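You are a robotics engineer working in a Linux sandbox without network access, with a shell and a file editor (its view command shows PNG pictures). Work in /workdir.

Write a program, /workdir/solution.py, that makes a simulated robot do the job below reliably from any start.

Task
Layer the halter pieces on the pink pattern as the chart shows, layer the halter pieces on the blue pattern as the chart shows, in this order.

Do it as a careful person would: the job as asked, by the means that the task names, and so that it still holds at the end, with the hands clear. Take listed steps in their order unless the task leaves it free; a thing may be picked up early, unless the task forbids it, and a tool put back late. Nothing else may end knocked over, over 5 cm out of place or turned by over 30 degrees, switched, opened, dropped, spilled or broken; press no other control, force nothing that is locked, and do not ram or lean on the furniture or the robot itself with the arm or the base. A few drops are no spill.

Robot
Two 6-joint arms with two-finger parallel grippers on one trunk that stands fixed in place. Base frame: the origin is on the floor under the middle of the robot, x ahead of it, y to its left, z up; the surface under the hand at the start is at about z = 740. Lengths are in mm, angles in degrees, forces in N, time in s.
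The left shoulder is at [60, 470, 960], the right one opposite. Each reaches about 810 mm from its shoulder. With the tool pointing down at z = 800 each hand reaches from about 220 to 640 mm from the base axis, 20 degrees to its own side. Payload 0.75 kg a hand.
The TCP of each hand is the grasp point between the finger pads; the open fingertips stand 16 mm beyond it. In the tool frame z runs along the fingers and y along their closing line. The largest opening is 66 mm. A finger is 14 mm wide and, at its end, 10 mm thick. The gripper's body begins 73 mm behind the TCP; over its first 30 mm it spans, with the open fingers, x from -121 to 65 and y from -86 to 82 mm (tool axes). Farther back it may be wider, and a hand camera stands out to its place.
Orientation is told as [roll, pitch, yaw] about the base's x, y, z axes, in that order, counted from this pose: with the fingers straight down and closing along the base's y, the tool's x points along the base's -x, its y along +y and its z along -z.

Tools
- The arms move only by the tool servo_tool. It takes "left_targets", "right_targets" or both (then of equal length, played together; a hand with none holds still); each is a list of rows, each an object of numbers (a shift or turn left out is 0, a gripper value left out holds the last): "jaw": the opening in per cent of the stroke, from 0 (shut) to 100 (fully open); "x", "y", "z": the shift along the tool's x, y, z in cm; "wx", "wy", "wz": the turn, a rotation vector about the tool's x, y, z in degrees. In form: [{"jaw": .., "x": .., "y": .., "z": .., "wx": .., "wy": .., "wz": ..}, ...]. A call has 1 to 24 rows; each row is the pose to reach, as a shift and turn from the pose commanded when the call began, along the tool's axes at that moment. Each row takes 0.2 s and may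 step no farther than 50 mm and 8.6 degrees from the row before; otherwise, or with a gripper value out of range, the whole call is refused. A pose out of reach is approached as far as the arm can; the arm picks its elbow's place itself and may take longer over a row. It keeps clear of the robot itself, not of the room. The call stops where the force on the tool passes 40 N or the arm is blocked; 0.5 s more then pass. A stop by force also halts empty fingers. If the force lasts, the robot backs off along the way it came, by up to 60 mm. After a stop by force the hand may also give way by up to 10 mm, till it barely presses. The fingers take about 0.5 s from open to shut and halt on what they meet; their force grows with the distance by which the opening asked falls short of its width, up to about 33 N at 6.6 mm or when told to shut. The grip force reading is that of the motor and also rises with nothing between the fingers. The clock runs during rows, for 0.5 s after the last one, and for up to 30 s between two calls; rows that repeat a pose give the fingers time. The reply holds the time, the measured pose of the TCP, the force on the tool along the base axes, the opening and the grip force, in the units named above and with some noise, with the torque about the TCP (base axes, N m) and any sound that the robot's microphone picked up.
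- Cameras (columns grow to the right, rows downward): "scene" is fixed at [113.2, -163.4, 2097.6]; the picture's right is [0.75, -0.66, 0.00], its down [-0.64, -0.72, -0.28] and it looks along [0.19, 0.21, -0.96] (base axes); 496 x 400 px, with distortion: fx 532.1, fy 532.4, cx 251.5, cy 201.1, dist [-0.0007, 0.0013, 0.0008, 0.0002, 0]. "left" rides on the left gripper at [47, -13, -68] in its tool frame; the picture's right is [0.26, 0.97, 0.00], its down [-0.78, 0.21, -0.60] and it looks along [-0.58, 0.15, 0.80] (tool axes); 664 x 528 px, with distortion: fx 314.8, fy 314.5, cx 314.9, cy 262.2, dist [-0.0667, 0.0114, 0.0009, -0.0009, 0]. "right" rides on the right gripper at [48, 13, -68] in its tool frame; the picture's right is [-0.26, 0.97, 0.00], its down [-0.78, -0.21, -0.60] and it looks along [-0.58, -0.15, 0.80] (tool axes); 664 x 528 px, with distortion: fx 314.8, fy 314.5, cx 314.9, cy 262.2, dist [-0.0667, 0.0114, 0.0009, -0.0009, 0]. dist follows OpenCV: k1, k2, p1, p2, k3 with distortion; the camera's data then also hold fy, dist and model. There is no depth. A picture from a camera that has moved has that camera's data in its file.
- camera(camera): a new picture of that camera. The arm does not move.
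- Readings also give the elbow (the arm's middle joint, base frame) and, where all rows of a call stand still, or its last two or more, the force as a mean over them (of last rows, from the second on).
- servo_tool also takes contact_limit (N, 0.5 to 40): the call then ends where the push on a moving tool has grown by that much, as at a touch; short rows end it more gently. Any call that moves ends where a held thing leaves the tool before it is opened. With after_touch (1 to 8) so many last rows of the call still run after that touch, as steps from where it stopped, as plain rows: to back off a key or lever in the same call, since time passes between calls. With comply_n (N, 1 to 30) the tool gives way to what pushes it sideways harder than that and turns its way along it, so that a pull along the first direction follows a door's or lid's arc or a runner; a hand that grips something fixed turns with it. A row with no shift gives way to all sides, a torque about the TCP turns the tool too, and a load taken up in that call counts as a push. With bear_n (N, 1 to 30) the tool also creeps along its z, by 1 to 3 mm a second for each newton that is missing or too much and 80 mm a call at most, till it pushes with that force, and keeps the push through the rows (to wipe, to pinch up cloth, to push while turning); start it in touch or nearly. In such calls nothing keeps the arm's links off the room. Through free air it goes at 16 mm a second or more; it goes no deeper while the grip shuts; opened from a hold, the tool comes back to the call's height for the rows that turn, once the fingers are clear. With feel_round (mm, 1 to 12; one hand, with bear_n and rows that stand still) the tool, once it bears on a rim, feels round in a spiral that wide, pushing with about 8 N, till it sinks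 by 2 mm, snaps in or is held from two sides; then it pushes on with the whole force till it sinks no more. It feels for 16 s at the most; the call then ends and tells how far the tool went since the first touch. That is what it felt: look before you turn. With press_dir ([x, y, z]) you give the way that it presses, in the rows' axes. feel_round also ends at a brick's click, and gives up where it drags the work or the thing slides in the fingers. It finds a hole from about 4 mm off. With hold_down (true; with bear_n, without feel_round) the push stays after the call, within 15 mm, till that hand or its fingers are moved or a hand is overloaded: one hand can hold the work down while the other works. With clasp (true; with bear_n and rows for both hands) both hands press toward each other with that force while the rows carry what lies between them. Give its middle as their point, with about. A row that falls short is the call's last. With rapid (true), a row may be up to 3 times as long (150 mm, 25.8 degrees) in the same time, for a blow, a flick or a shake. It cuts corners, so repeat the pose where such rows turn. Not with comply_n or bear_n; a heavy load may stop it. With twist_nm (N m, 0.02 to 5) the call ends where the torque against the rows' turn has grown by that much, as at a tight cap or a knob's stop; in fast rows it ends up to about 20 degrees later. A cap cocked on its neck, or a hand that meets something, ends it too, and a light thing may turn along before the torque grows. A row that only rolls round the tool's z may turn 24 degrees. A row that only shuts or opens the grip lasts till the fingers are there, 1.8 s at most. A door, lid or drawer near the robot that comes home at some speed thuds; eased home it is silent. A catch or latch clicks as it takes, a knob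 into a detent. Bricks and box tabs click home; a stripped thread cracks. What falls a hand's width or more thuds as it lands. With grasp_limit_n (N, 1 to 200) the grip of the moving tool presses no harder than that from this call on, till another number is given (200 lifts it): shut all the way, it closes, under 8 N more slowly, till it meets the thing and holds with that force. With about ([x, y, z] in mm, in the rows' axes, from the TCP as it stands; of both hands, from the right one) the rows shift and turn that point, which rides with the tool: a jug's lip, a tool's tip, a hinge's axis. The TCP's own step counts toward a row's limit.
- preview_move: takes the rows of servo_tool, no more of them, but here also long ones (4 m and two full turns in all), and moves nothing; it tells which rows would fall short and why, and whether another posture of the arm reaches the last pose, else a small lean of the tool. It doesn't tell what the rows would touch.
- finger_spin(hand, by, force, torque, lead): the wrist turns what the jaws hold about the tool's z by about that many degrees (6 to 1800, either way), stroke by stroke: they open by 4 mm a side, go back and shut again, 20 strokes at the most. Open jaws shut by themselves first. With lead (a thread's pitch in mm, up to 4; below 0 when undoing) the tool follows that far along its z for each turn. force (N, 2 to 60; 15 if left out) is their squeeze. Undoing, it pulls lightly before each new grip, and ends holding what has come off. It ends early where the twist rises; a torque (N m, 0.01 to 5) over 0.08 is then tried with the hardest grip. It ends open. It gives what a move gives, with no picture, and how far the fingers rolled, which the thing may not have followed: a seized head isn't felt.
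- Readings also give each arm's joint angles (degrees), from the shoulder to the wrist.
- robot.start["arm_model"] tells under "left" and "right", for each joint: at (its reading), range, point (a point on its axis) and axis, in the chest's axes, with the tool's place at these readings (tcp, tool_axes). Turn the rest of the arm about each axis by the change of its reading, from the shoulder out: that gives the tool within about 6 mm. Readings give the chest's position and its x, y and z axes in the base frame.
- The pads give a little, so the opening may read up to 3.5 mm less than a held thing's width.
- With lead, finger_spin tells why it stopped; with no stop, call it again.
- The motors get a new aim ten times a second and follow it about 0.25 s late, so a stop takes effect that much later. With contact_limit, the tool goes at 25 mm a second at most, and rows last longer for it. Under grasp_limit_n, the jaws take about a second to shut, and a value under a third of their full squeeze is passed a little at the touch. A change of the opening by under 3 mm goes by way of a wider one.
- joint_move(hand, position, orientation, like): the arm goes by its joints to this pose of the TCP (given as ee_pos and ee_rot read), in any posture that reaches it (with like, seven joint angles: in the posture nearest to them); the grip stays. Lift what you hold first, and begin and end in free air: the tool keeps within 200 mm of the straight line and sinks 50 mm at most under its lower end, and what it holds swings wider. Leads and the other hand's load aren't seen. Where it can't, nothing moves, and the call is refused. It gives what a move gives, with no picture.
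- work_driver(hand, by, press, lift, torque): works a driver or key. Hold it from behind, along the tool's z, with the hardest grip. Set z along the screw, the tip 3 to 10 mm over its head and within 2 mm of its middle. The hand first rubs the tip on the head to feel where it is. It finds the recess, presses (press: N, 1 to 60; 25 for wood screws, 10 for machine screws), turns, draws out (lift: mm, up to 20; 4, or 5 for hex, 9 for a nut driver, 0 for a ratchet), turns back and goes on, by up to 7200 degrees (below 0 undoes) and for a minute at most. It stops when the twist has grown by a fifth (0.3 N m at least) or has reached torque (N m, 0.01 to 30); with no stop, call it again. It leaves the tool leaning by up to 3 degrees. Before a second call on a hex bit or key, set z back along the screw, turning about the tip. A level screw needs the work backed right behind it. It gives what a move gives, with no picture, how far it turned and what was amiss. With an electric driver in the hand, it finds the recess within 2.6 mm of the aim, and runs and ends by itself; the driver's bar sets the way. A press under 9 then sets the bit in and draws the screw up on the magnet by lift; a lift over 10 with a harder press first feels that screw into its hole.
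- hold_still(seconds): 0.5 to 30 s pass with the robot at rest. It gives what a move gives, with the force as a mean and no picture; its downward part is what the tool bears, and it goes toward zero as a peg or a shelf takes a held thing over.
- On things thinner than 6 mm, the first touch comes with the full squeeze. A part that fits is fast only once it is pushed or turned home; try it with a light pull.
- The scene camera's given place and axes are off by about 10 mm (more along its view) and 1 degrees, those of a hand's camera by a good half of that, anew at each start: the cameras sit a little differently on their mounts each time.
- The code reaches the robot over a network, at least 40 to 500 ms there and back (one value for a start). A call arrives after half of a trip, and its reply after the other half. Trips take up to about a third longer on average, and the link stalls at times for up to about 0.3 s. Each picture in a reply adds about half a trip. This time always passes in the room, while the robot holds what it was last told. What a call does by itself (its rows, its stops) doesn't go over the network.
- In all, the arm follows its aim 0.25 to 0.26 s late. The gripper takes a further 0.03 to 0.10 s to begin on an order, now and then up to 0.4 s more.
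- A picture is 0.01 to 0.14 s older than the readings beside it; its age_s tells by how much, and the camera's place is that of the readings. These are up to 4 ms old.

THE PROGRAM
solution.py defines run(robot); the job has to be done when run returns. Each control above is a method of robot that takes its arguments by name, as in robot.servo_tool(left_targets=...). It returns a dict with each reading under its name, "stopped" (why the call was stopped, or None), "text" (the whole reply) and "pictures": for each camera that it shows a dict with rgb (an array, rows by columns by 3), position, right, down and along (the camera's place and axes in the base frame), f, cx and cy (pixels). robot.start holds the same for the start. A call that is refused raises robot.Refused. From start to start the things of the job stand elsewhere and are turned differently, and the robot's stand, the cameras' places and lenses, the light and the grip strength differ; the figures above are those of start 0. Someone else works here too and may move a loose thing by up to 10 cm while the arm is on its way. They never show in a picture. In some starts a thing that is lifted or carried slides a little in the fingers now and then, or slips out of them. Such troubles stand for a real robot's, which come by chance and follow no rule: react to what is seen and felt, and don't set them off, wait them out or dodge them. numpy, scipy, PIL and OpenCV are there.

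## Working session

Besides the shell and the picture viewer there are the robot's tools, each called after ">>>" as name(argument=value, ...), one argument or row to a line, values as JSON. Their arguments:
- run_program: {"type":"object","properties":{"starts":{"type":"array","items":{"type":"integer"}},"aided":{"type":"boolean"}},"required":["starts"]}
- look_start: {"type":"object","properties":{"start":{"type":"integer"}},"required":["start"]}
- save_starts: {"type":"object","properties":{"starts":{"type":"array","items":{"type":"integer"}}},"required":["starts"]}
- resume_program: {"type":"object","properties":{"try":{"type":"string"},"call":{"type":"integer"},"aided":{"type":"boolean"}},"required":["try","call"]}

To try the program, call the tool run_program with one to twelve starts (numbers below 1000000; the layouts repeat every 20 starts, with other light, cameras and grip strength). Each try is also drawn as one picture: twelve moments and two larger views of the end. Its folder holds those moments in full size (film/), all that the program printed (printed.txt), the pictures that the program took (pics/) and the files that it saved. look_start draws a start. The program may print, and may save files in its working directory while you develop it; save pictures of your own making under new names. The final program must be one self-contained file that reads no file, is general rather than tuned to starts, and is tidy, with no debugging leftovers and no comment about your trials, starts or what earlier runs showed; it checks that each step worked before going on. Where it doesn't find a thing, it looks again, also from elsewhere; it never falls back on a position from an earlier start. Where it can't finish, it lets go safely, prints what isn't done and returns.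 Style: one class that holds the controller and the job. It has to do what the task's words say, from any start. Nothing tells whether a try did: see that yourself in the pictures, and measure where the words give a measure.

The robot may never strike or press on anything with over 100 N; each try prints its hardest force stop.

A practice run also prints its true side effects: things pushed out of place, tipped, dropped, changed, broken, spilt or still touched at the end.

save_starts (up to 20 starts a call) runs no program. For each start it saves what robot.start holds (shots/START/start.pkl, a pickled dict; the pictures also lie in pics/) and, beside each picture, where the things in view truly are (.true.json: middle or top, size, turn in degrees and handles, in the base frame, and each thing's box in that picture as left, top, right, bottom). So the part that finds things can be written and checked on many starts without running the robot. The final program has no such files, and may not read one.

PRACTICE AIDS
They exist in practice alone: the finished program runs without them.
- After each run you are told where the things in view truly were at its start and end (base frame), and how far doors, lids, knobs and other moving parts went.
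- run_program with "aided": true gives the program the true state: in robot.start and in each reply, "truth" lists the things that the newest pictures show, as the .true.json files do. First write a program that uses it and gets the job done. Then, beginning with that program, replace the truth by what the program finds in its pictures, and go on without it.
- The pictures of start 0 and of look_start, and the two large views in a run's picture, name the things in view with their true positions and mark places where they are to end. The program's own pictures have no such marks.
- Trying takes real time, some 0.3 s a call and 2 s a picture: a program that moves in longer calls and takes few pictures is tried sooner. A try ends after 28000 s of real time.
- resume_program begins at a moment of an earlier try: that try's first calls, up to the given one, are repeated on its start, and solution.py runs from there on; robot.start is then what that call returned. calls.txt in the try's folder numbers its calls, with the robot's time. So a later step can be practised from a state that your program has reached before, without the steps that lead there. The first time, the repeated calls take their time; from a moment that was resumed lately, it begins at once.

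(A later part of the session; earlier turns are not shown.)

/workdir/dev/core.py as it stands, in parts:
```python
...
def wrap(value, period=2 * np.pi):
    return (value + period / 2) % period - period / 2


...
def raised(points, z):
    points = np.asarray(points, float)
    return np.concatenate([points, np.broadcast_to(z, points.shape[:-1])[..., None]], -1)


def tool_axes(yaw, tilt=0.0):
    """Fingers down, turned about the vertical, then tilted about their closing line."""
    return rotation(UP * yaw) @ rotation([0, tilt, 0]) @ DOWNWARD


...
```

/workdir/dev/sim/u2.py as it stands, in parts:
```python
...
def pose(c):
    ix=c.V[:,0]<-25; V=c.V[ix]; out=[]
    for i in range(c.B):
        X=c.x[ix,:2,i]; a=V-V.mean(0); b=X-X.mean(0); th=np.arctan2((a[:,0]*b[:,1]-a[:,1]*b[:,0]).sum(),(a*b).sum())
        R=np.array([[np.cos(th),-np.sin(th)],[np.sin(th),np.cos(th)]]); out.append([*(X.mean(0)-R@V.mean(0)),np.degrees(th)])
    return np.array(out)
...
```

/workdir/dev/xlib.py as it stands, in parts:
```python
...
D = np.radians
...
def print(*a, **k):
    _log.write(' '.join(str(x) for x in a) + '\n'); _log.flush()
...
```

```bash
cd /workdir; cat dev/xlib.py dev/ylib.py dev/zlib.py dev/e17.py; cat tmp/t.py
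```

```text
import pickle, time
np.set_printoptions(precision=1, suppress=True, linewidth=170)
D = np.radians
_log = open('log.txt', 'w')
def print(*a, **k):
    _log.write(' '.join(str(x) for x in a) + '\n'); _log.flush()
class Spy:
    def __init__(s, robot): s.r = robot; s.start = robot.start; s.truth = robot.start.get('truth'); s.Refused = robot.Refused
    def camera(s, **k):
        r = s.r.camera(**k); s.truth = r.get('truth'); return r
    def __getattr__(s, n): return getattr(s.r, n)
class X(HalterJob):
    n = 0; off = np.zeros(2)
    def show(s, arm, tag):
        p, R = s.tip_pose(arm); a = s.aimed(arm)[0]; h = arm.name; l = s.state
        print(f"  {tag:8s} t={l['time_s']:.0f} {h[0]} tip {p} miss {p-a} Fz {l[h+'_wrist_force'][2]} open {l[h+'_opening']} {l[h+'_grasp_force']} {(l['stopped'] or '')[:70]}", flush=True)
    def save(s, pic, cam, name):
        cv2.imwrite(f'x_{s.n:02d}_{name}_{cam}.png', pic['rgb'][:, :, ::-1]); s.n += 1
    def tell(s, tag, names):
        for x in s.robot.truth or []:
            if any(n in x['name'] for n in names) and not any(y['centre']==x['centre'] for y in s.robot.start['truth']):
                print('   T', tag, x['name'][:4], [int(v) for v in x['centre']], np.array(x.get('corners', [0])).astype(int).tolist(), x.get('top_z', x.get('yaw')))
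    def snap(s, cam, name, names=()):
        r = s.robot.camera(camera=cam); s.save(r['pictures'][cam], cam, name); s.tell(name, names)
        return r
    def T(s, name, k=0):
        return [x for x in s.robot.start['truth'] if name in x['name']][k]
    def calib(s, arm, centre):
        x, y = centre; sd = arm.side
        s.move(arm, [x, y, 900], tool_axes(0), rest=2)
        pic = s.robot.camera(camera=arm.name)['pictures'][arm.name]
        s.find_fingertips(arm, pic, STROKE)
        s.register(arm, pic, arm.q)
        for p, R in (([x, y, 830], tool_axes(-sd*D(70))), ([x+40, y-sd*70, 850], tool_axes(-sd*D(20), D(-15)))):
            s.move(arm, p, R, rest=2); v = s.look(arm)
    def grip(s, arm, openings, **kw):
        s.note(s.robot.servo_tool(**{arm.name + '_targets': [{'jaw': 100*o/STROKE} for o in openings]}, **kw)); arm.jaw = openings[-1]
    def locate(s, arm, name, near, z, tag='', yaw=0.0):
        s.move(arm, raised(np.asarray(near) + turned([25, 0], yaw), 900), tool_axes(yaw, D(5)), jaw=STROKE, rest=2); v = s.look(arm)
        if tag: s.save(v.picture, arm.name, tag); s.tell(tag, [name, 'pattern'])
        t = min((x for x in s.robot.truth if name in x['name']), key=lambda x: np.linalg.norm(np.array(x['centre'][:2]) - near))
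        c = np.array(t['centre'][:2]); best = None
        for q in np.array(t['corners'])[:, :2]:
            a0 = np.arctan2(*(q - c)[::-1])
            for a in (a0, a0 + D(122), a0 - D(122)):
                pose, miss = s.fit_outline(v, OUTLINE, np.r_[c + s.off - turned(WEIGHT_CENTRE, a), a], z, spans=(8, 4, 2.5, 1.5, 1.5))
                if best is None or (np.abs(miss) < 0.7).sum() > best[0]: best = (np.abs(miss) < 0.7).sum(), np.isfinite(miss).sum(), pose
        print('  piece', best[2][:2], round(np.degrees(wrap(best[2][2])), 1), best[:2], 'top', t['top_z'])
        return best[2], t['top_z']
    def path(s, arm, pts, R, step=15, **kw):
        poses = []; cur = s.aimed(arm)
        for p in pts: poses += s.line(cur, (np.array(p, float), R), step); cur = poses[-1]
        return s.follow(arm, poses, **kw)
    def touch(s, arm, g, R, z, force):
        h = arm.name
        s.move(arm, raised(g, z+9), R, step=15, rest=1); s.settle(arm, 1.2, 2)
        s.move(arm, raised(g, z+2.5), R, step=3, rest=2, touching=True); base = s.state[h+'_wrist_force'][2]
        step = np.clip((np.linalg.norm(g - arm.points[1, :2])/330)**2, 0.6, 3); depth = z + 0.5 - step/2; rec = [(round(s.tip_pose(arm)[0][2], 1), base)]
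        for k in range(10):
            s.move(arm, raised(g, depth), R, step=3, rest=1, touching=True); f = s.state[h+'_wrist_force'][2]; rec.append((round(s.tip_pose(arm)[0][2], 1), f))
            if f - base > force and s.tip_pose(arm)[0][2] < z + 2: break
            depth -= step
        print('  touch', ' '.join(f'{a}:{b}' for a, b in rec), 'xy', s.tip_pose(arm)[0][:2] - g)
        return s.tip_pose(arm)[0][2]
    def pinch(s, arm, g, R, w, z, force=4):
        s.move(arm, raised(g, z+40), R, jaw=w, rest=0); h = arm.name
        z = s.touch(arm, g, R, z, force); rec = []
        for k in range(4):
            t = s.state['time_s']; s.grip(arm, [0]); rec.append(f"{s.state['time_s']-t:.1f}s {s.state[h+'_opening']}mm {s.state[h+'_grasp_force']}N")
            if k == 0 and not hasattr(s, 'told'): s.told = 1; print('   text', s.state['text'][:150].replace(chr(10), ' '))
            if s.state[h+'_opening'] < 3 and k: break
        print('  shut', rec)
        s.move(arm, raised(g, z+15), step=4, rest=1); s.show(arm, 'lifted')
        return s.state[h + '_opening'] > 0.7 and not s.state['stopped'], z
def variant(robot, n):
    return int(abs(robot.start['pictures']['left']['position'][0])*1e4) % n
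def _send(s, arm, poses, **o):
    r = HalterJob.send(s, arm, poses, **o)
    if r: print('  STOP', arm.name, s.state['time_s'], r[:110], s.tip_pose(arm)[0])
    return r
X.send = _send
def nudge(s, arm, delta):
    p, R = s.tip_pose(arm); q = s.solve(arm, p + delta, R, arm.q)[0]; arm.aim = arm.aim + q - arm.q
    s.send(arm, [(*s.led(arm), arm.jaw)]); return s.tip_pose(arm)[0] - p
X.nudge = nudge
def sink(s, arm, g, R, z, floor, extra=0):
    """down to height floor, or to a touch"""
    s.move(arm, raised(g, z+14), R, step=20, rest=1)
    s.move(arm, raised(g, z+8), R, step=4, rest=1)
    s.move(arm, raised(g, z+4), R, step=4, rest=1); rec = []; still = 0
    for k in range(16):
        now = s.tip_pose(arm)[0][2]; left = now - floor
        if left < 0.15: break
        step = min(max(0.6*(now - max(floor, z+0.5)), 0.7), left); d = s.nudge(arm, np.array([0, 0, -step]))
        rec.append(f"{s.tip_pose(arm)[0][2]:.1f}:{s.state[arm.name+'_wrist_force'][2]:.0f}")
        still = still + 1 if (-d[2] < 0.25*step and now < z + 2) else 0
        if still > extra: break
    print('   sink', ' '.join(rec), 'xy', s.tip_pose(arm)[0][:2] - g)
    return s.tip_pose(arm)[0][2]
X.sink = sink
def run(robot):
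    import traceback
    try: experiment(robot)
    except Exception: print(traceback.format_exc()[-500:])
def land(s, arm, g, R, z, force=4):
    h = arm.name
    s.move(arm, raised(g, z+14), R, step=20, rest=1); s.settle(arm, 1.5, 1)
    s.move(arm, raised(g, z+8), R, step=4, rest=1)
    s.move(arm, raised(g, z+3.5), R, step=4, rest=1); rec = []
    base = s.state[h+'_wrist_force'][2]; soft = np.clip((np.linalg.norm(g - arm.points[1, :2])/330)**2, 0.6, 2.5)
    for k in range(14):
        now = s.tip_pose(arm)[0][2]; step = max(0.7*(now - z - 0.5), soft); d = s.nudge(arm, np.array([0, 0, -step])); f = s.state[h+'_wrist_force'][2]
        rec.append(f"{s.tip_pose(arm)[0][2]:.1f}:{f:.0f}")
        if -d[2] > 0.5*step and now + d[2] > z + 1.5: base = f
        if f - base > force and -d[2] < 0.3*step: break
    print('   land', ' '.join(rec), 'xy', s.tip_pose(arm)[0][:2] - g)
    return s.tip_pose(arm)[0][2]
X.land = land
def grip(s, arm, openings, **kw):
    s.note(s.robot.servo_tool(**{arm.name + '_targets': [{'jaw': 100*o/STROKE} for o in openings]}, **kw)); arm.jaw = openings[-1]
    if s.state['stopped']:
        print('  GRIPSTOP', s.state[arm.name+'_opening'], s.tip_pose(arm)[0], s.state['stopped'])
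        arm.command, arm.aim, arm.slide = s.read_pose(arm.name), arm.q, np.full(6, 0.5)
X.grip = grip
def curve(s, arm, poses, step=8, **kw):
    rows = []; cur = s.aimed(arm)
    for p in poses: rows += s.line(cur, (np.array(p[0], float), p[1]), step); cur = rows[-1]
    return s.follow(arm, rows, **kw)
X.curve = curve
def straddle(s, arm, pose, st, R, z=749, slow=False):
    g = placed([75 - st, 0], pose); w = min(66, 2*np.interp(st+6, 75-HALF_OUTLINE[:11, 0], HALF_OUTLINE[:11, 1]) + 14); h = arm.name
    s.move(arm, raised(g, z+40), R, jaw=w, rest=0); z = s.land(arm, g, R, z); t = s.state['time_s']
    s.grip(arm, [0], grasp_limit_n=7 if slow else 200); s.grip(arm, [0], grasp_limit_n=200); o1 = s.state[h+'_opening'], s.state[h+'_grasp_force']
    at = turned(s.tip_pose(arm)[0][:2] - placed([75, 0], pose), -pose[2]); t = s.state['time_s'] - t
    stop = s.move(arm, raised(g, z+18), step=6, rest=1); o2 = s.state[h+'_opening']
    print('PINCH st', st, at, 'slow', slow, round(t, 1), o1, o2, 'STOP' if stop else '')
    return (o2 > 0.5 and not stop), g, z
X.straddle = straddle

STARTS = {252032.1: 16, 251914.7: 1, 252018.3: 2, 251889.7: 3, 251888.2: 4, 251893.5: 5, 251906.5: 6, 251910.6: 7, 251833.9: 9, 251901.0: 10, 251978.7: 11, 251921.6: 13, 251881.8: 15, 251965.6: 17, 251890.9: 18, 251951.6: 19}
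def start_number(robot): return STARTS.get(round(robot.start['pictures']['scene']['f'] + 1000*round(robot.start['pictures']['scene']['cx'], 1), 1), -1)
def reach_tilt(s, arm, p, yaw=0.0, prefer=0.0, limit=583):
    for t in prefer - D(np.arange(0, 90, 2.5)):
        if np.linalg.norm(np.asarray(p) - 216*tool_axes(yaw, t)[:, 2] - arm.points[1]) < limit: return t
    raise GiveUp('reach')
X.reach_tilt = reach_tilt
def locate(s, arm, name, near, z, tag='', yaw=0.0):
    eye = raised(np.asarray(near) + turned([25, 0], yaw), 900)
    s.move(arm, eye, tool_axes(yaw, s.reach_tilt(arm, eye, yaw, D(5))), jaw=STROKE, rest=2); v = s.look(arm); s.view = v
    if tag: s.save(v.picture, arm.name, tag); s.tell(tag, [name, 'pattern', 'piece'])
    t = min((x for x in s.robot.truth if name in x['name']), key=lambda x: np.linalg.norm(np.array(x['centre'][:2]) - near))
    c = np.array(t['centre'][:2]); best = None
    if 'pattern' in t['name']:
        pose, miss = s.fit_outline(v, OUTLINE*PATTERN_SCALE, np.r_[c, 0], z); print('  pattern', pose[:2], round(np.degrees(pose[2]), 1), (np.abs(miss) < 0.7).sum(), np.isfinite(miss).sum(), 'true', c); return pose, 753
    for q in np.array(t['corners'])[:, :2]:
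        a0 = np.arctan2(*(q - c)[::-1])
        for a in (a0, a0 + D(122), a0 - D(122)):
            pose, miss = s.fit_outline(v, OUTLINE, np.r_[c + s.off - turned(WEIGHT_CENTRE, a), a], z, spans=(8, 4, 2.5, 1.5, 1.5))
            if best is None or (np.abs(miss) < 0.7).sum() > best[0]: best = (np.abs(miss) < 0.7).sum(), np.isfinite(miss).sum(), pose
    print('  piece', best[2][:2], round(np.degrees(wrap(best[2][2])), 1), int(best[0]), int(best[1]), 'top', t['top_z'])
    return best[2], t['top_z']
X.locate = locate
def tell(s, tag, names):
    s.told = getattr(s, 'told', None) or {str(x['centre']) + str(x.get('corners')) for x in s.robot.start['truth']}
    for x in s.robot.truth or []:
        key = str(x['centre']) + str(x.get('corners'))
        if any(n in x['name'] for n in names) and key not in s.told:
            s.told.add(key); print('   T', tag, x['name'][:4], [int(v) for v in x['centre']], str(np.array(x.get('corners', [0])).astype(int).tolist()).replace(', ', ' '), x.get('top_z', x.get('yaw')))
X.tell = tell
def shape(s, arm, name, tag):
    r = s.robot.camera(camera=arm.name); s.save(r['pictures'][arm.name], arm.name, tag); p = s.tip_pose(arm)[0]
    ts = [x for x in s.robot.truth if name in x['name'] and x['centre'][2] > 765]
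    if not ts: return 'unseen'
    t = min(ts, key=lambda x: np.linalg.norm(np.array(x['centre']) - p)); c = np.array(t['corners'])
    low = c[c[:, 2] < p[2] - 50] if (c[:, 2] < p[2] - 50).any() else c
    return f"w{np.linalg.norm(low[:, None] - low, axis=2).max():.0f}/c{t['centre'][0]-p[0]:+.0f},{t['centre'][2]-p[2]:.0f}/b{low[:, 0].mean()-p[0]:+.0f},{low[:, 2].min()-p[2]:.0f}"
X.shape = shape
def straddle(s, arm, pose, st, R, z=749, slow=False):
    g = placed([75 - st, 0], pose); w = min(66, 2*np.interp(st+6, 75-HALF_OUTLINE[:11, 0], HALF_OUTLINE[:11, 1]) + 14); h = arm.name
    s.move(arm, raised(g, z+40), R, jaw=w, rest=0); z = s.land(arm, g, R, z); n = 0
    for k in range(5):
        s.grip(arm, [0], grasp_limit_n=7 if slow and k == 0 else 200); n += bool(s.state['stopped'])
        if k and s.state[h+'_grasp_force'] > 14: break
    o1 = s.state[h+'_opening'], s.state[h+'_grasp_force']
    s.at = turned(s.tip_pose(arm)[0][:2] - placed([75, 0], pose), -pose[2]); s.stops = n
    stop = s.move(arm, raised(g, z+18), step=6, rest=1); o2 = s.state[h+'_opening']
    print('PINCH st', st, s.at, 'stops', n, o1, o2, 'STOP' if stop else '')
    return (o2 > 0.5 and not stop), g, z
X.straddle = straddle
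def flatness(s, arm, name, tag, save=True):
    r = s.robot.camera(camera=arm.name); p = s.tip_pose(arm)[0]
    if save: s.save(r['pictures'][arm.name], arm.name, tag)
    ts = [x for x in s.robot.truth if name in x['name']]
    if not ts: return None
    t = min(ts, key=lambda x: np.linalg.norm(np.array(x['centre']) - p)); c = np.array(t['corners'])
    return np.array(t['centre']) - [p[0], p[1], 749], np.linalg.norm(c[:, None, 1] - c[:, 1], axis=-1).max(), t['top_z'] - p[2]
X.flatness = flatness
def flatness(s, arm, name, tag, d, save=True):
    r = s.robot.camera(camera=arm.name); p = s.tip_pose(arm)[0]
    if save: s.save(r['pictures'][arm.name], arm.name, tag)
    ts = [x for x in s.robot.truth if name in x['name']]
    if not ts: return None
    t = min(ts, key=lambda x: np.linalg.norm(np.array(x['centre'][:2]) - p[:2] + 80*d)); c = np.array(t['corners']); v = turned(d, np.pi/2); m = np.array(t['centre'][:2]) - p[:2]
    return dict(w=int(np.ptp(c[:, :2] @ v)), z=int(t['centre'][2] - 749), a=int(m @ d), l=int(m @ v))
X.flatness = flatness
U = lambda a: np.array([np.cos(a), np.sin(a)])
HEAD = D([0, 122.2, -122.2]); REACH = [92, 86.3, 86.3]
def setback(h): return np.interp(h, [0, 10, 25, 50, 75, 100], [0, 0, 5, 21, 44, 78])
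def centroid(pose): return np.r_[placed(WEIGHT_CENTRE, pose), pose[2]]
def hermite(a, b, lead=0, scale=1.15, n=200):
    e = b[:2] - lead*U(b[2]); d = np.linalg.norm(e - a[:2])*scale; t = np.linspace(0, 1, n)[:, None]
    p = (2*t**3 - 3*t**2 + 1)*a[:2] + (t**3 - 2*t**2 + t)*d*U(a[2]) + (3*t**2 - 2*t**3)*e + (t**3 - t**2)*d*U(b[2])
    if lead: p = np.vstack([p, e + np.linspace(0, lead, 20)[1:, None]*U(b[2])])
    g = np.gradient(p, axis=0); return p, np.unwrap(np.r_[a[2], np.arctan2(g[:, 1], g[:, 0])])[1:]
def lean(s, arm, p, yaw, prefer):
    b = np.arctan2(*(p[:2] - arm.points[1, :2])[::-1]); yaw = b + np.clip(wrap(yaw - b - arm.side*D(15)) + arm.side*D(15), -D(158), D(158))
    for d in D(np.arange(0, 45, 1.5)):
        for t in (prefer - d, prefer + d):
            if np.linalg.norm(p - 216*tool_axes(yaw, t)[:, 2] - arm.points[1]) < 583: return tool_axes(yaw, t)
    raise GiveUp(f'reach {p}')
def where(s, arm, name, near, z, tag):
    eye = raised(np.asarray(near) + [25, 0], 900)
    s.move(arm, s.aimed(arm)[0]*[1, 1, 0] + [0, 0, 860], step=25, rest=0)
    yaw0 = np.arctan2(-s.aimed(arm)[1][0, 1], s.aimed(arm)[1][1, 1]); b = np.arctan2(*(eye[:2] - arm.points[1, :2])[::-1])
    yaw = 0.0 if np.linalg.norm(eye[:2] - arm.points[1, :2]) < 520 else b
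    eye = raised(np.asarray(near) + 25*U(yaw), 900)
    s.move(arm, eye, lean(s, arm, eye, yaw, D(5)), jaw=STROKE, rest=2); v = s.look(arm); s.save(v.picture, arm.name, tag); s.tell(tag, ['piece', 'pattern', 'cup'])
    pickle.dump((v.picture, v.place, v.axes, s.robot.truth), open(f'v_{s.n-1:02d}_{tag}.pkl', 'wb'))
    t = min((x for x in s.robot.truth if name in x['name']), key=lambda x: np.linalg.norm(np.array(x['centre'][:2]) - near))
    c = np.array(t['centre'][:2]); best = None
    for q in np.array(t['corners'])[:, :2]:
        a0 = np.arctan2(*(q - c)[::-1])
        for a in (a0, a0 + D(122), a0 - D(122)):
            pose, miss = s.fit_outline(v, OUTLINE, np.r_[c + s.off - turned(WEIGHT_CENTRE, a), a], z, spans=(4, 2.5, 1.5, 1.5))
            if best is None or (np.abs(miss) < 0.7).sum() > best[0]: best = (np.abs(miss) < 0.7).sum(), np.isfinite(miss).sum(), pose
    s.fit = f"fit {best[0]}/{best[1]} top {t['top_z']}"; s.true = c + s.off
    return centroid(best[2]), t['top_z']
def swing(s, arm, p, R):
    """to a pose, the wrist's roll going by way of the bearing"""
    def yaw(R): return np.arctan2(-R[0, 1], R[1, 1])
    a = s.aimed(arm); b = np.arctan2(*(p[:2] - arm.points[1, :2])[::-1]); y0, y1 = wrap(yaw(a[1]) - b), wrap(yaw(R) - b)
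    if abs(y1 - y0) > 2.5: s.move(arm, (a[0] + p)/2, lean(s, arm, (a[0] + p)/2, b + (y0 + y1)/2, 0), rest=0)
    s.move(arm, p, R, rest=0)
def take(s, arm, c, k, trailing, tilt=0.0, st=7):
    phi = c[2] + HEAD[k]; g = c[:2] + (REACH[k] - st)*U(phi); R = lean(s, arm, raised(g, 750), phi + (0 if trailing else np.pi), tilt); h = arm.name
    swing(s, arm, raised(g, 850), R)
    for attempt in range(2):
        s.move(arm, raised(g, 789), R, jaw=48, rest=0); z = s.land(arm, g, R, 749); n = 0
        for i in range(5):
            s.grip(arm, [0], grasp_limit_n=200); n += bool(s.state['stopped'])
            if i and s.state[h+'_grasp_force'] > 14: break
        at = turned(s.tip_pose(arm)[0][:2] - c[:2], -phi) - [REACH[k], 0]
        stop = s.move(arm, raised(g, z+14), step=6, rest=1); o = s.state[h+'_opening']
        print('PINCH', k, at, 'z', round(z, 1), 'stops', n, o, 'tilt', int(np.degrees(np.arccos(min(1, -R[2, 2])))))
        if o > 0.5 and not stop: return REACH[k] + at[0], np.arcsin(R[2, 0])*-1
        s.grip(arm, [50]); s.move(arm, raised(g, 790))
        g = g - 2*U(phi)
    raise GiveUp('pinch')
def pitch(R): return np.arctan2(R[2, 0], -R[2, 2])
def width(s, arm, name):
    s.robot.camera(camera=arm.name); p, R = s.tip_pose(arm)
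    ts = [x for x in s.robot.truth if name in x['name'] and x['centre'][2] > 757]
    if not ts: return '--'
    t = min(ts, key=lambda x: np.linalg.norm(np.array(x['centre']) - p)); c = np.array(t['corners']); s.last = t
    return int(np.ptp(c @ R[:, 1]))
def fit_tilt(s, arm, p, yaw, t):
    return lean(s, arm, np.asarray(p, float), yaw, t)
def leaned(s, arm, place, yaw, pitch=0.0, roll=0.0):
    axes = rotation([roll, 0, 0]) @ tool_axes(yaw, pitch); hinge = np.cross(UP, unit((arm.points[1] - place)*[1, 1, 0]))
    for angle in D(np.arange(0, 50, 1.0)):
        tried = rotation(hinge*angle) @ axes
        if np.linalg.norm(place - 216*tried[:, 2] - arm.points[1]) < 583: return tried
    raise GiveUp(f'reach {place}')
def wound(arm, place, yaw):
    b = np.arctan2(*(np.asarray(place)[:2] - arm.points[1, :2])[::-1]); return b + wrap(yaw - b)
def travel(s, arm, *stops, step=30, **kw):
    here = np.r_[s.aimed(arm)[0], getattr(arm, 'turn', np.zeros(3))]; poses = []
    for stop in stops:
        stop = np.r_[stop, np.zeros(6 - len(stop))]
        count = int(max(np.linalg.norm(stop[:3] - here[:3])/step, np.abs(stop[3:] - here[3:]).max()/0.12)) + 1
        poses += [(r[:3], leaned(s, arm, r[:3], *r[3:])) for r in np.linspace(here, stop, count + 1)[1:]]; here = stop
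    r = s.follow(arm, poses, **kw); arm.turn = here[3:]; return r
def preview(s, arm, place, axes):
    q, miss = s.solve(arm, place, axes, arm.aim)
    if miss > 1: return 'miss'
    p, R = s.chain(arm, q)[:2]; tcp, A = arm.command
    v = np.r_[A.T @ (p - tcp)/10, np.degrees(rotvec(A.T @ R)), 75]
    return s.robot.preview_move(**{arm.name + '_targets': [dict(zip(("x", "y", "z", "wx", "wy", "wz", "jaw"), v.tolist()))]})['text']
def top(s, arm, name, near, z, tag):
    eye = np.asarray(near) + [25, 0]; p = s.aimed(arm)[0]
    if p[2] < 850: travel(s, arm, np.r_[p[:2], 860, arm.turn], rest=0)
    travel(s, arm, np.r_[eye, 900, 0, D(5)], jaw=STROKE, rest=2); v = s.look(arm); s.save(v.picture, arm.name, tag)
    pickle.dump((v.picture, v.place, v.axes, s.robot.truth), open(f'v_{s.n-1:02d}_{tag}.pkl', 'wb'))
    t = min((x for x in s.robot.truth if name in x['name']), key=lambda x: np.linalg.norm(np.array(x['centre'][:2]) - near)); c = np.array(t['centre'][:2]); s.t = t
    if 'pattern' in t['name']: return s.fit_outline(v, OUTLINE*PATTERN_SCALE, np.r_[c, 0], z)[0]
    a = np.pi if tag == 'gold' else 0.0
    pose, miss = s.fit_outline(v, OUTLINE, np.r_[c + arm.off - turned(WEIGHT_CENTRE, a), a], z, spans=(4, 2.5, 1.5, 1.5))
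    s.fit = f"fit {(np.abs(miss) < 0.7).sum()}/{np.isfinite(miss).sum()} top {t['top_z']}"; return pose
def pinch_pose(s, arm, g, yaw):
    for t in D(np.array([0, -6, 6, -12, 12, -18, 18, -24, 24, -30, 28, -36])):
        if np.linalg.norm(raised(g, 750) - 216*tool_axes(yaw, t)[:, 2] - arm.points[1]) < 578: yield t
def pinch(s, arm, pose, leading, st=8):
    g = placed([75 - st, 0], pose); yaw = wound(arm, g, pose[2] + np.pi*leading); h = arm.name
    ts = list(pinch_pose(s, arm, g, yaw)); travel(s, arm, np.r_[g + [25*(g[0] < 260), 0], 880, yaw, ts[0]], jaw=48, rest=0)
    for t in ts:
        text = preview(s, arm, raised(g, 748), tool_axes(yaw, t))
        if 'short' not in text and text != 'miss': break
        print('  preview', np.degrees(t), text[:110])
    R = tool_axes(yaw, t); arm.t0 = t
    travel(s, arm, np.r_[g + [12*(g[0] < 260), 0], 840, yaw, t], np.r_[g, 789, yaw, t], rest=0)
    for attempt in range(2):
        z = s.land(arm, g, R, 749); n = 0
        for i in range(5):
            s.grip(arm, [0], grasp_limit_n=200); n += bool(s.state['stopped'])
            if i and s.state[h+'_grasp_force'] > 14: break
        at = turned(s.tip_pose(arm)[0][:2] - pose[:2], -pose[2]) - [75, 0]
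        stop = s.move(arm, raised(g, z+14), R, step=6, rest=1); o = s.state[h+'_opening']
        print('PINCH', h[0], at, 'z', round(z, 1), 'stops', n, o, 'tilt', round(np.degrees(t)))
        if o > 0.8 and not stop and at[0] < -4.5: return g, -at[0]
        s.move(arm, raised(g, z + 4), R, step=6); s.grip(arm, [48]); s.move(arm, raised(g, 790), R); g = g - 2*U(pose[2])
    raise GiveUp('pinch')
def experiment(robot):
    import traceback
    s = X(Spy(robot)); rng = np.random.default_rng(int(robot.start['pictures']['left']['rgb'].sum()))
    home = lambda a: travel(s, a, np.r_[s.aimed(a)[0][:2], 930, a.turn], [330, 400*a.side, 930], rest=0)
    for n, pat in enumerate(('pink', 'blue')):
        arm = s.arms[HANDS[n]]; P = np.array(s.T(pat)['centre'][:2]); s.calib(arm, P + [60, 60*(1 - 2*n)]); s.move(arm, raised(P + [25, 0], 900), tool_axes(0)); arm.turn = np.zeros(3)
        arm.off = top(s, arm, pat, P, 753, pat)[:2] - P; print('off', arm.off); home(arm)
    for n, pat in enumerate(('pink', 'blue')):
        P = np.array(s.T(pat)['centre'][:2]); floor = 753
        for name in ('gold', 'mesh', 'lining'):
            arm, eye = s.arms[HANDS[n]], s.arms[HANDS[1 - n]]; flip = name == 'gold'; near = np.array(s.T(name, n)['centre'][:2])
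            if not list(pinch_pose(s, arm, near + [-85 if flip else 85, 0], 0.0)): arm, eye = eye, arm
            pp = np.r_[P + arm.off, 0]; y0 = pp[1]; h = arm.name
            try:
                pose = top(s, arm, name, near, 751, name); g, st = pinch(s, arm, pose, flip); u = U(pose[2]); yw, t0 = arm.turn[:2]
                travel(s, arm, *[np.r_[g - u*a, 750 + b, yw, t0*f] for a, b, f in ((15, 35, 1), (40, 85, .7), (60, 165, .3))], step=14, rest=0)
                for i, var in enumerate(rng.permutation(['Y1', 'Y2']) if flip else ['U']):
                    out = f'LAY {pat} {name} {h[0]} {var}'; W = lambda: f' {width(s, arm, name)}'
                    if i: travel(s, arm, [e[0] - 20, y0, 820, 0, D(20)], [e[0] - 30, y0, 915], step=14, rest=0)
                    if var == 'U':
                        travel(s, arm, [235, y0, 912], step=20, rest=0); travel(s, arm, [200, y0, 878], [100, y0, 878], step=10); out += W()
                    elif var == 'Y1':
                        travel(s, arm, [215, y0, 912], step=20, rest=0); travel(s, arm, [180, y0, 890], [150, y0, 874], [15, y0, 874], step=10); out += W(); s.snap('scene', 'Y1')
                    else:
                        sd = arm.side; yi = y0 + 50*sd; Y = -sd*np.pi
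                        travel(s, arm, [235, yi, 912, Y], step=20, rest=0); travel(s, arm, [200, yi, 878, Y], [70, yi, 878, Y], step=10); out += W(); s.snap('scene', 'Y2')
                        travel(s, arm, *[[105 - 60*np.cos(a), yi - sd*(25 + 60*np.sin(a) - 25*np.cos(a)), 874, Y + sd*a] for a in D(np.array([30, 60, 90, 120, 150, 180]))], step=10); out += W(); s.snap('scene', 'Y2b')
                    t1 = D(22) if flip else max(t0, D(-12)); xe = pp[0] + (1 if flip else 75 - st - 1); hz = 26 if flip else 9
                    travel(s, arm, [165, y0, 876], [205, y0, 850], step=10, rest=1); out += W()
                    travel(s, eye, [pp[0] - 74, y0 - 152*arm.side, 941, 0, 0, arm.side*D(35)], rest=1)
                    if flip: e = np.array([max(xe - 45, 235), y0, floor + hz + 5]); travel(s, arm, [222, y0, 810, 0, t1], np.r_[e, 0, t1], step=9)
                    else: e = np.array([xe - 45, y0, floor + hz]); travel(s, arm, [max(235, xe - 150), y0, 805], [xe - 85, y0, 780, 0, t1], np.r_[e, 0, t1], step=9)
                    side = rng.choice([-12, 0, 12])
                    for k, (rem, dy) in enumerate(((None, 0), (25, side), (10, 0), (0, 0))):
                        if flip and not i and k in (1, 2): continue
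                        if k: e = np.array([xe - rem, y0 + dy, floor + hz - (0 if flip or rem else 4)]); travel(s, arm, np.r_[e, 0, t1], step=5, rest=2)
                        vs = [s.look(arm), s.look(eye)]; s.save(vs[0].picture, h, f'{name}{k}'); s.save(vs[1].picture, eye.name, f'{name}{k}')
                        pickle.dump(dict(views=[(v.picture, v.place, v.axes, v.on_grid) for v in vs], truth=s.robot.truth, tip=s.tip_pose(arm), P=P, offs=[arm.off, eye.off], floor=floor, name=name, st=st), open(f'w_{s.n-1:02d}_{pat}_{name}{i}{k}.pkl', 'wb'))
                    t = min((x for x in s.robot.truth if name in x['name']), key=lambda x: np.linalg.norm(np.array(x['centre'][:2]) - P)); q = np.array(t['corners'])
                    print(out, '| w', int(np.ptp(q[:, 1])), 'c', np.array(t['centre'][:2]) - P + [17, 0], 'dy', side, 'o', s.state[h + '_opening']); home(eye)
                s.grip(arm, [45]); travel(s, arm, np.r_[e + [25 if flip else 6, 0, 45], 0, t1], step=12, rest=0)
                c = top(s, arm, name, P - [17, 0], floor + 1.4, name + 'done')
                print('RESULT', c[:2] - pp[:2], 'ang', round(np.degrees(wrap(c[2])), 1), s.fit, 'all', [(np.array(x['centre'][:2]) - P + [17, 0]).astype(int).tolist() for x in s.robot.truth if 'piece' in x['name'] and np.linalg.norm(np.array(x['centre'][:2]) - P) < 90])
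            except Exception:
                print(traceback.format_exc()[-200:]); arm.aim = arm.q
                try: travel(s, arm, [260, s.aimed(arm)[0][1], 910, *arm.turn], [P[0] + 100, y0, 910]); s.grip(arm, [50]); home(eye)
                except Exception: print('lost'); return
            if arm.name != HANDS[n] or name == 'lining': home(arm)
            floor += 1.4
import sys; sys.path[:0]=['/workdir','/workdir/dev']
import solution as m, fake, numpy as np
r=fake.Fake(int(sys.argv[1]),m)
m.X.find_fingertips=lambda *a:1
m.run(r); print(r.t)
```

```bash
cd /workdir; git mv dev/zlib.py dev/wlib.py 2>/dev/null || mv dev/zlib.py dev/wlib.py; rm -rf dev/__pycache__ __pycache__; cat dev/core.py dev/xlib.py dev/ylib.py dev/wlib.py dev/e17.py > solution.py; cat dev/fake.py; cd tmp/w; for N in 4 0 2 15 16; do echo == $N; timeout 500 python ../t.py $N 2>&1 | tail -3; grep -E "GiveUp:|Error|PINCH|prev" log.txt; done
```

```text
"""A kinematic stand-in for the robot, to catch plain errors before a run."""
import pickle, sys, copy, numpy as np, os
from scipy.spatial.transform import Rotation
class Fake:
    class Refused(Exception): pass
    def __init__(s, n, mod):
        s.start = pickle.load(open(f'/workdir/shots/{n}/start.pkl', 'rb')); s.m = mod; s.j = mod.HalterJob(s); s.state = dict(s.start); s.t = 0
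        import json, glob
        s.start['truth'] = s.truth = json.load(open(glob.glob(f'/workdir/shots/{n}/pics/*scene*.true.json')[0]))['things']; s.start.setdefault('stopped', None)
        s.cmd = {h: s.j.read_pose(h) for h in ('left', 'right')}; s.q = {h: s.j.arms[h].home for h in s.cmd}
    def servo_tool(s, left_targets=None, right_targets=None, **o):
        h = 'left' if left_targets else 'right'; rows = left_targets or right_targets; p0, R0 = s.cmd[h]; arm = s.j.arms[h]; assert len(rows) <= 24
        for r in rows:
            p = p0 + R0 @ (10*np.array([r.get(k, 0) for k in 'xyz'])); R = R0 @ s.m.rotation(np.radians([r.get('w' + k, 0) for k in 'xyz'])); s.t += 0.2
            s.q[h] = s.j.solve(arm, p, R, s.q[h], as_read=True)[0]; jaw = r.get('jaw', 0)
        s.cmd[h] = p, R; s.t += 0.8; st = dict(s.state); low = max(0, 750 - (p + 16*R[:, 2])[2]); p = p + [0, 0, low]
        st.update({h + '_ee_pos': p.tolist(), h + '_ee_rot': Rotation.from_matrix(R @ s.m.DOWNWARD).as_euler('xyz', degrees=True).tolist(), h + '_opening': max(1.5, jaw*0.66), h + '_grasp_force': 25. if jaw < 1 else 0., h + '_wrist_force': [0, 0, 4*low],
                   h + '_joint angles': np.degrees(np.insert(s.q[h], 2, 0)).tolist(), 'time_s': s.t, 'stopped': None, 'text': ''}); s.state = st; return st
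    def camera(s, camera):
        pic = dict(s.start['pictures'][camera])
        if camera != 'scene':
            arm = s.j.arms[camera]; p, R = s.cmd[camera]; A = R @ arm.mount_axes; pic.update(position=p + R @ arm.mount, right=A[:, 0], down=A[:, 1], along=A[:, 2], rgb=pic['rgb']*0 + 90)
        return dict(pictures={camera: pic}, truth=s.truth)
    def preview_move(s, **k): return dict(text='every row is in reach')
== 4
446.1999999999907
PINCH l [-8. -0.] z 750.0 stops 0 1.5 tilt 0
PINCH l [-8.  0.] z 749.6 stops 0 1.5 tilt -6
PINCH l [-8.3  0.7] z 749.2 stops 0 1.5 tilt -12
PINCH r [-8.  0.] z 750.0 stops 0 1.5 tilt 0
PINCH r [-8.  0.] z 750.0 stops 0 1.5 tilt 0
PINCH r [-8. -0.] z 750.0 stops 0 1.5 tilt 0
== 0
418.5999999999914
PINCH l [-8.  0.] z 750.0 stops 0 1.5 tilt 0
PINCH l [-8. -0.] z 750.0 stops 0 1.5 tilt 0
PINCH l [-8.6  0.6] z 750.0 stops 0 1.5 tilt 0
PINCH l [-8. -0.] z 750.0 stops 0 1.5 tilt 0
PINCH r [-8.7 -0.5] z 750.0 stops 0 1.5 tilt 0
IndexError: list index out of range
== 2
452.39999999999065
PINCH l [-8. -0.] z 750.0 stops 0 1.5 tilt 0
PINCH l [-8.8  0.3] z 750.0 stops 0 1.5 tilt 0
PINCH l [-8.6  0.6] z 750.0 stops 0 1.5 tilt 0
PINCH l [-7.4 -0.6] z 750.0 stops 0 1.5 tilt 0
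PINCH r [-8.7 -0.6] z 750.0 stops 0 1.5 tilt 0
PINCH r [-8. -0.] z 748.1 stops 0 1.5 tilt -30
== 15
453.19999999999055
PINCH l [-8. -0.] z 750.0 stops 0 1.5 tilt 0
PINCH l [-8. -0.] z 749.6 stops 0 1.5 tilt -6
PINCH l [-8.  0.] z 750.0 stops 0 1.5 tilt 0
PINCH l [-8.1 -0.1] z 750.0 stops 0 1.5 tilt 0
PINCH r [-8.8 -0.4] z 750.0 stops 0 1.5 tilt 0
PINCH r [-8. -0.] z 748.1 stops 0 1.5 tilt -30
== 16
438.999999999991
PINCH l [-8. -0.] z 750.0 stops 0 1.5 tilt 0
PINCH l [-8.  0.] z 750.0 stops 0 1.5 tilt 0
PINCH l [-8.5  0.8] z 750.0 stops 0 1.5 tilt 0
PINCH r [-8.2  0.1] z 749.6 stops 0 1.5 tilt -6
PINCH r [-8.  0.] z 750.0 stops 0 1.5 tilt 0
PINCH r [-8. -0.] z 750.0 stops 0 1.5 tilt 0
```

```bash
cd /workdir/tmp/w; python ../t.py 0 | tail -1; tail -12 log.txt; python - <<'E'
import json,glob
for n in (0,2,15,16,4):
    t=json.load(open(glob.glob(f'/workdir/shots/{n}/pics/*scene*.true.json')[0]))['things']
    print(n,[(x['name'],[int(v) for v in x['centre'][:2]]) for x in t])
E
```

```text
418.5999999999914
PINCH l [-8. -0.] z 750.0 stops 0 1.5 tilt 0
LAY blue gold l Y1 -- -- | w 140 c [210. 173.] dy -12 o 1.5
LAY blue gold l Y2 -- -- -- | w 140 c [210. 173.] dy 12 o 1.5
RESULT [210. 173.] ang 0.0 fit 0/120 top 750.0 all []
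   land 750.2:0 750.0:6 xy [-0.7 -0.5]
PINCH r [-8.7 -0.5] z 750.0 stops 0 1.5 tilt 0
LAY blue mesh r U -- -- | w 140 c [   0. -173.] dy 0 o 1.5
RESULT [   0. -173.] ang 0.0 fit 0/105 top 750.0 all []
+ [25*(g[0] < 260), 0], 880, yaw, ts[0]], jaw=48, rest=0)
                                                                                                    ~~^^^
IndexError: list index out of range

0 [('gold piece', [379, 466]), ('gold piece', [555, 120]), ('mesh piece', [521, 293]), ('mesh piece', [345, -226]), ('lining piece', [345, 120]), ('lining piece', [521, -53]), ('triangle cup', [526, 466]), ('triangle cup', [526, -226]), ('pink pattern', [362, 293]), ('blue pattern', [362, -53]), ('green work board', [450, 120]), ('black thumb nut', [765, -80]), ('black thumb nut', [765, -140])]
2 [('gold piece', [329, 466]), ('gold piece', [505, 120]), ('mesh piece', [471, 293]), ('mesh piece', [295, -226]), ('lining piece', [295, 120]), ('lining piece', [471, -53]), ('triangle cup', [476, 466]), ('triangle cup', [476, -226]), ('pink pattern', [312, 293]), ('blue pattern', [312, -53]), ('green work board', [400, 120]), ('chart', [729, -34])]
15 [('gold piece', [380, 416]), ('gold piece', [555, 70]), ('mesh piece', [521, 243]), ('mesh piece', [344, -276]), ('lining piece', [345, 70]), ('lining piece', [521, -103]), ('triangle cup', [526, 416]), ('triangle cup', [526, -276]), ('pink pattern', [362, 243]), ('blue pattern', [362, -103]), ('green work board', [450, 70]), ('black thumb nut', [765, -130])]
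16 [('gold piece', [280, 366]), ('gold piece', [455, 20]), ('mesh piece', [421, 193]), ('mesh piece', [244, -326]), ('lining piece', [245, 20]), ('lining piece', [421, -153]), ('triangle cup', [426, 366]), ('triangle cup', [426, -326]), ('pink pattern', [262, 193]), ('blue pattern', [262, -153]), ('green work board', [350, 20]), ('black thumb nut', [665, -180]), ('black thumb nut', [665, -240]), ('winder bed', [710, 20]), ('long green board', [730, 20]), ('stop latch', [725, -304])]
4 [('gold piece', [330, 316]), ('gold piece', [505, -30]), ('mesh piece', [471, 143]), ('mesh piece', [294, -376]), ('lining piece', [295, -30]), ('lining piece', [470, -203]), ('triangle cup', [476, 316]), ('triangle cup', [476, -376]), ('pink pattern', [312, 143]), ('blue pattern', [312, -203]), ('green work board', [400, -30]), ('black thumb nut', [715, -230])]
```

```bash
cd /workdir; python - <<'E'
import re
s=open('dev/wlib.py').read()
s=s.replace('''    for t in D(np.array([0, -6, 6, -12, 12, -18, 18, -24, 24, -30, 28, -36])):
        if np.linalg.norm(raised(g, 750) - 216*tool_axes(yaw, t)[:, 2] - arm.points[1]) < 578: yield t
''','''    for dy, t in sorted(((dy, t) for dy in (0, 8, -8, 16, -16) for t in (0, -6, 6, -12, 12, -18, 18, -24, 24, -30, 28, -36)), key=lambda o: abs(o[1]) + 1.3*abs(o[0])):
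        if np.linalg.norm(raised(g, 750) - 216*tool_axes(yaw + D(dy), D(t))[:, 2] - arm.points[1]) < 578: yield yaw + D(dy), D(t)
''')
s=s.replace("880, yaw, ts[0]]","880, *ts[0]]").replace("    for t in ts:\n","    for yaw, t in ts:\n").replace("'tilt', round(np.degrees(t)))","'tilt', round(np.degrees(t)), 'dyaw', round(np.degrees(wrap(yaw - pose[2], np.pi))))")
open('dev/wlib.py','w').write(s)
E
cat dev/core.py dev/xlib.py dev/ylib.py dev/wlib.py dev/e17.py > solution.py; cd tmp/w; for N in 0 2; do echo == $N; timeout 500 python ../t.py $N 2>&1 | tail -3; grep -E "GiveUp:|Error|PINCH|prev" log.txt; done
```

```text
== 0
460.3999999999903
PINCH l [-8.  0.] z 750.0 stops 0 1.5 tilt 0 dyaw 0
PINCH l [-8. -0.] z 750.0 stops 0 1.5 tilt 0 dyaw 0
PINCH l [-8.6  0.6] z 750.0 stops 0 1.5 tilt 0 dyaw 0
PINCH l [-8. -0.] z 750.0 stops 0 1.5 tilt 0 dyaw 0
PINCH r [-8.7 -0.5] z 750.0 stops 0 1.5 tilt 0 dyaw 0
PINCH r [-8. -0.] z 747.8 stops 0 1.5 tilt -36 dyaw 16
== 2
452.39999999999065
PINCH l [-8. -0.] z 750.0 stops 0 1.5 tilt 0 dyaw 0
PINCH l [-8.8  0.3] z 750.0 stops 0 1.5 tilt 0 dyaw 0
PINCH l [-8.6  0.6] z 750.0 stops 0 1.5 tilt 0 dyaw 0
PINCH l [-7.4 -0.6] z 750.0 stops 0 1.5 tilt 0 dyaw 0
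PINCH r [-8.7 -0.6] z 750.0 stops 0 1.5 tilt 0 dyaw 0
PINCH r [-8. -0.] z 748.1 stops 0 1.5 tilt -30 dyaw 0
```

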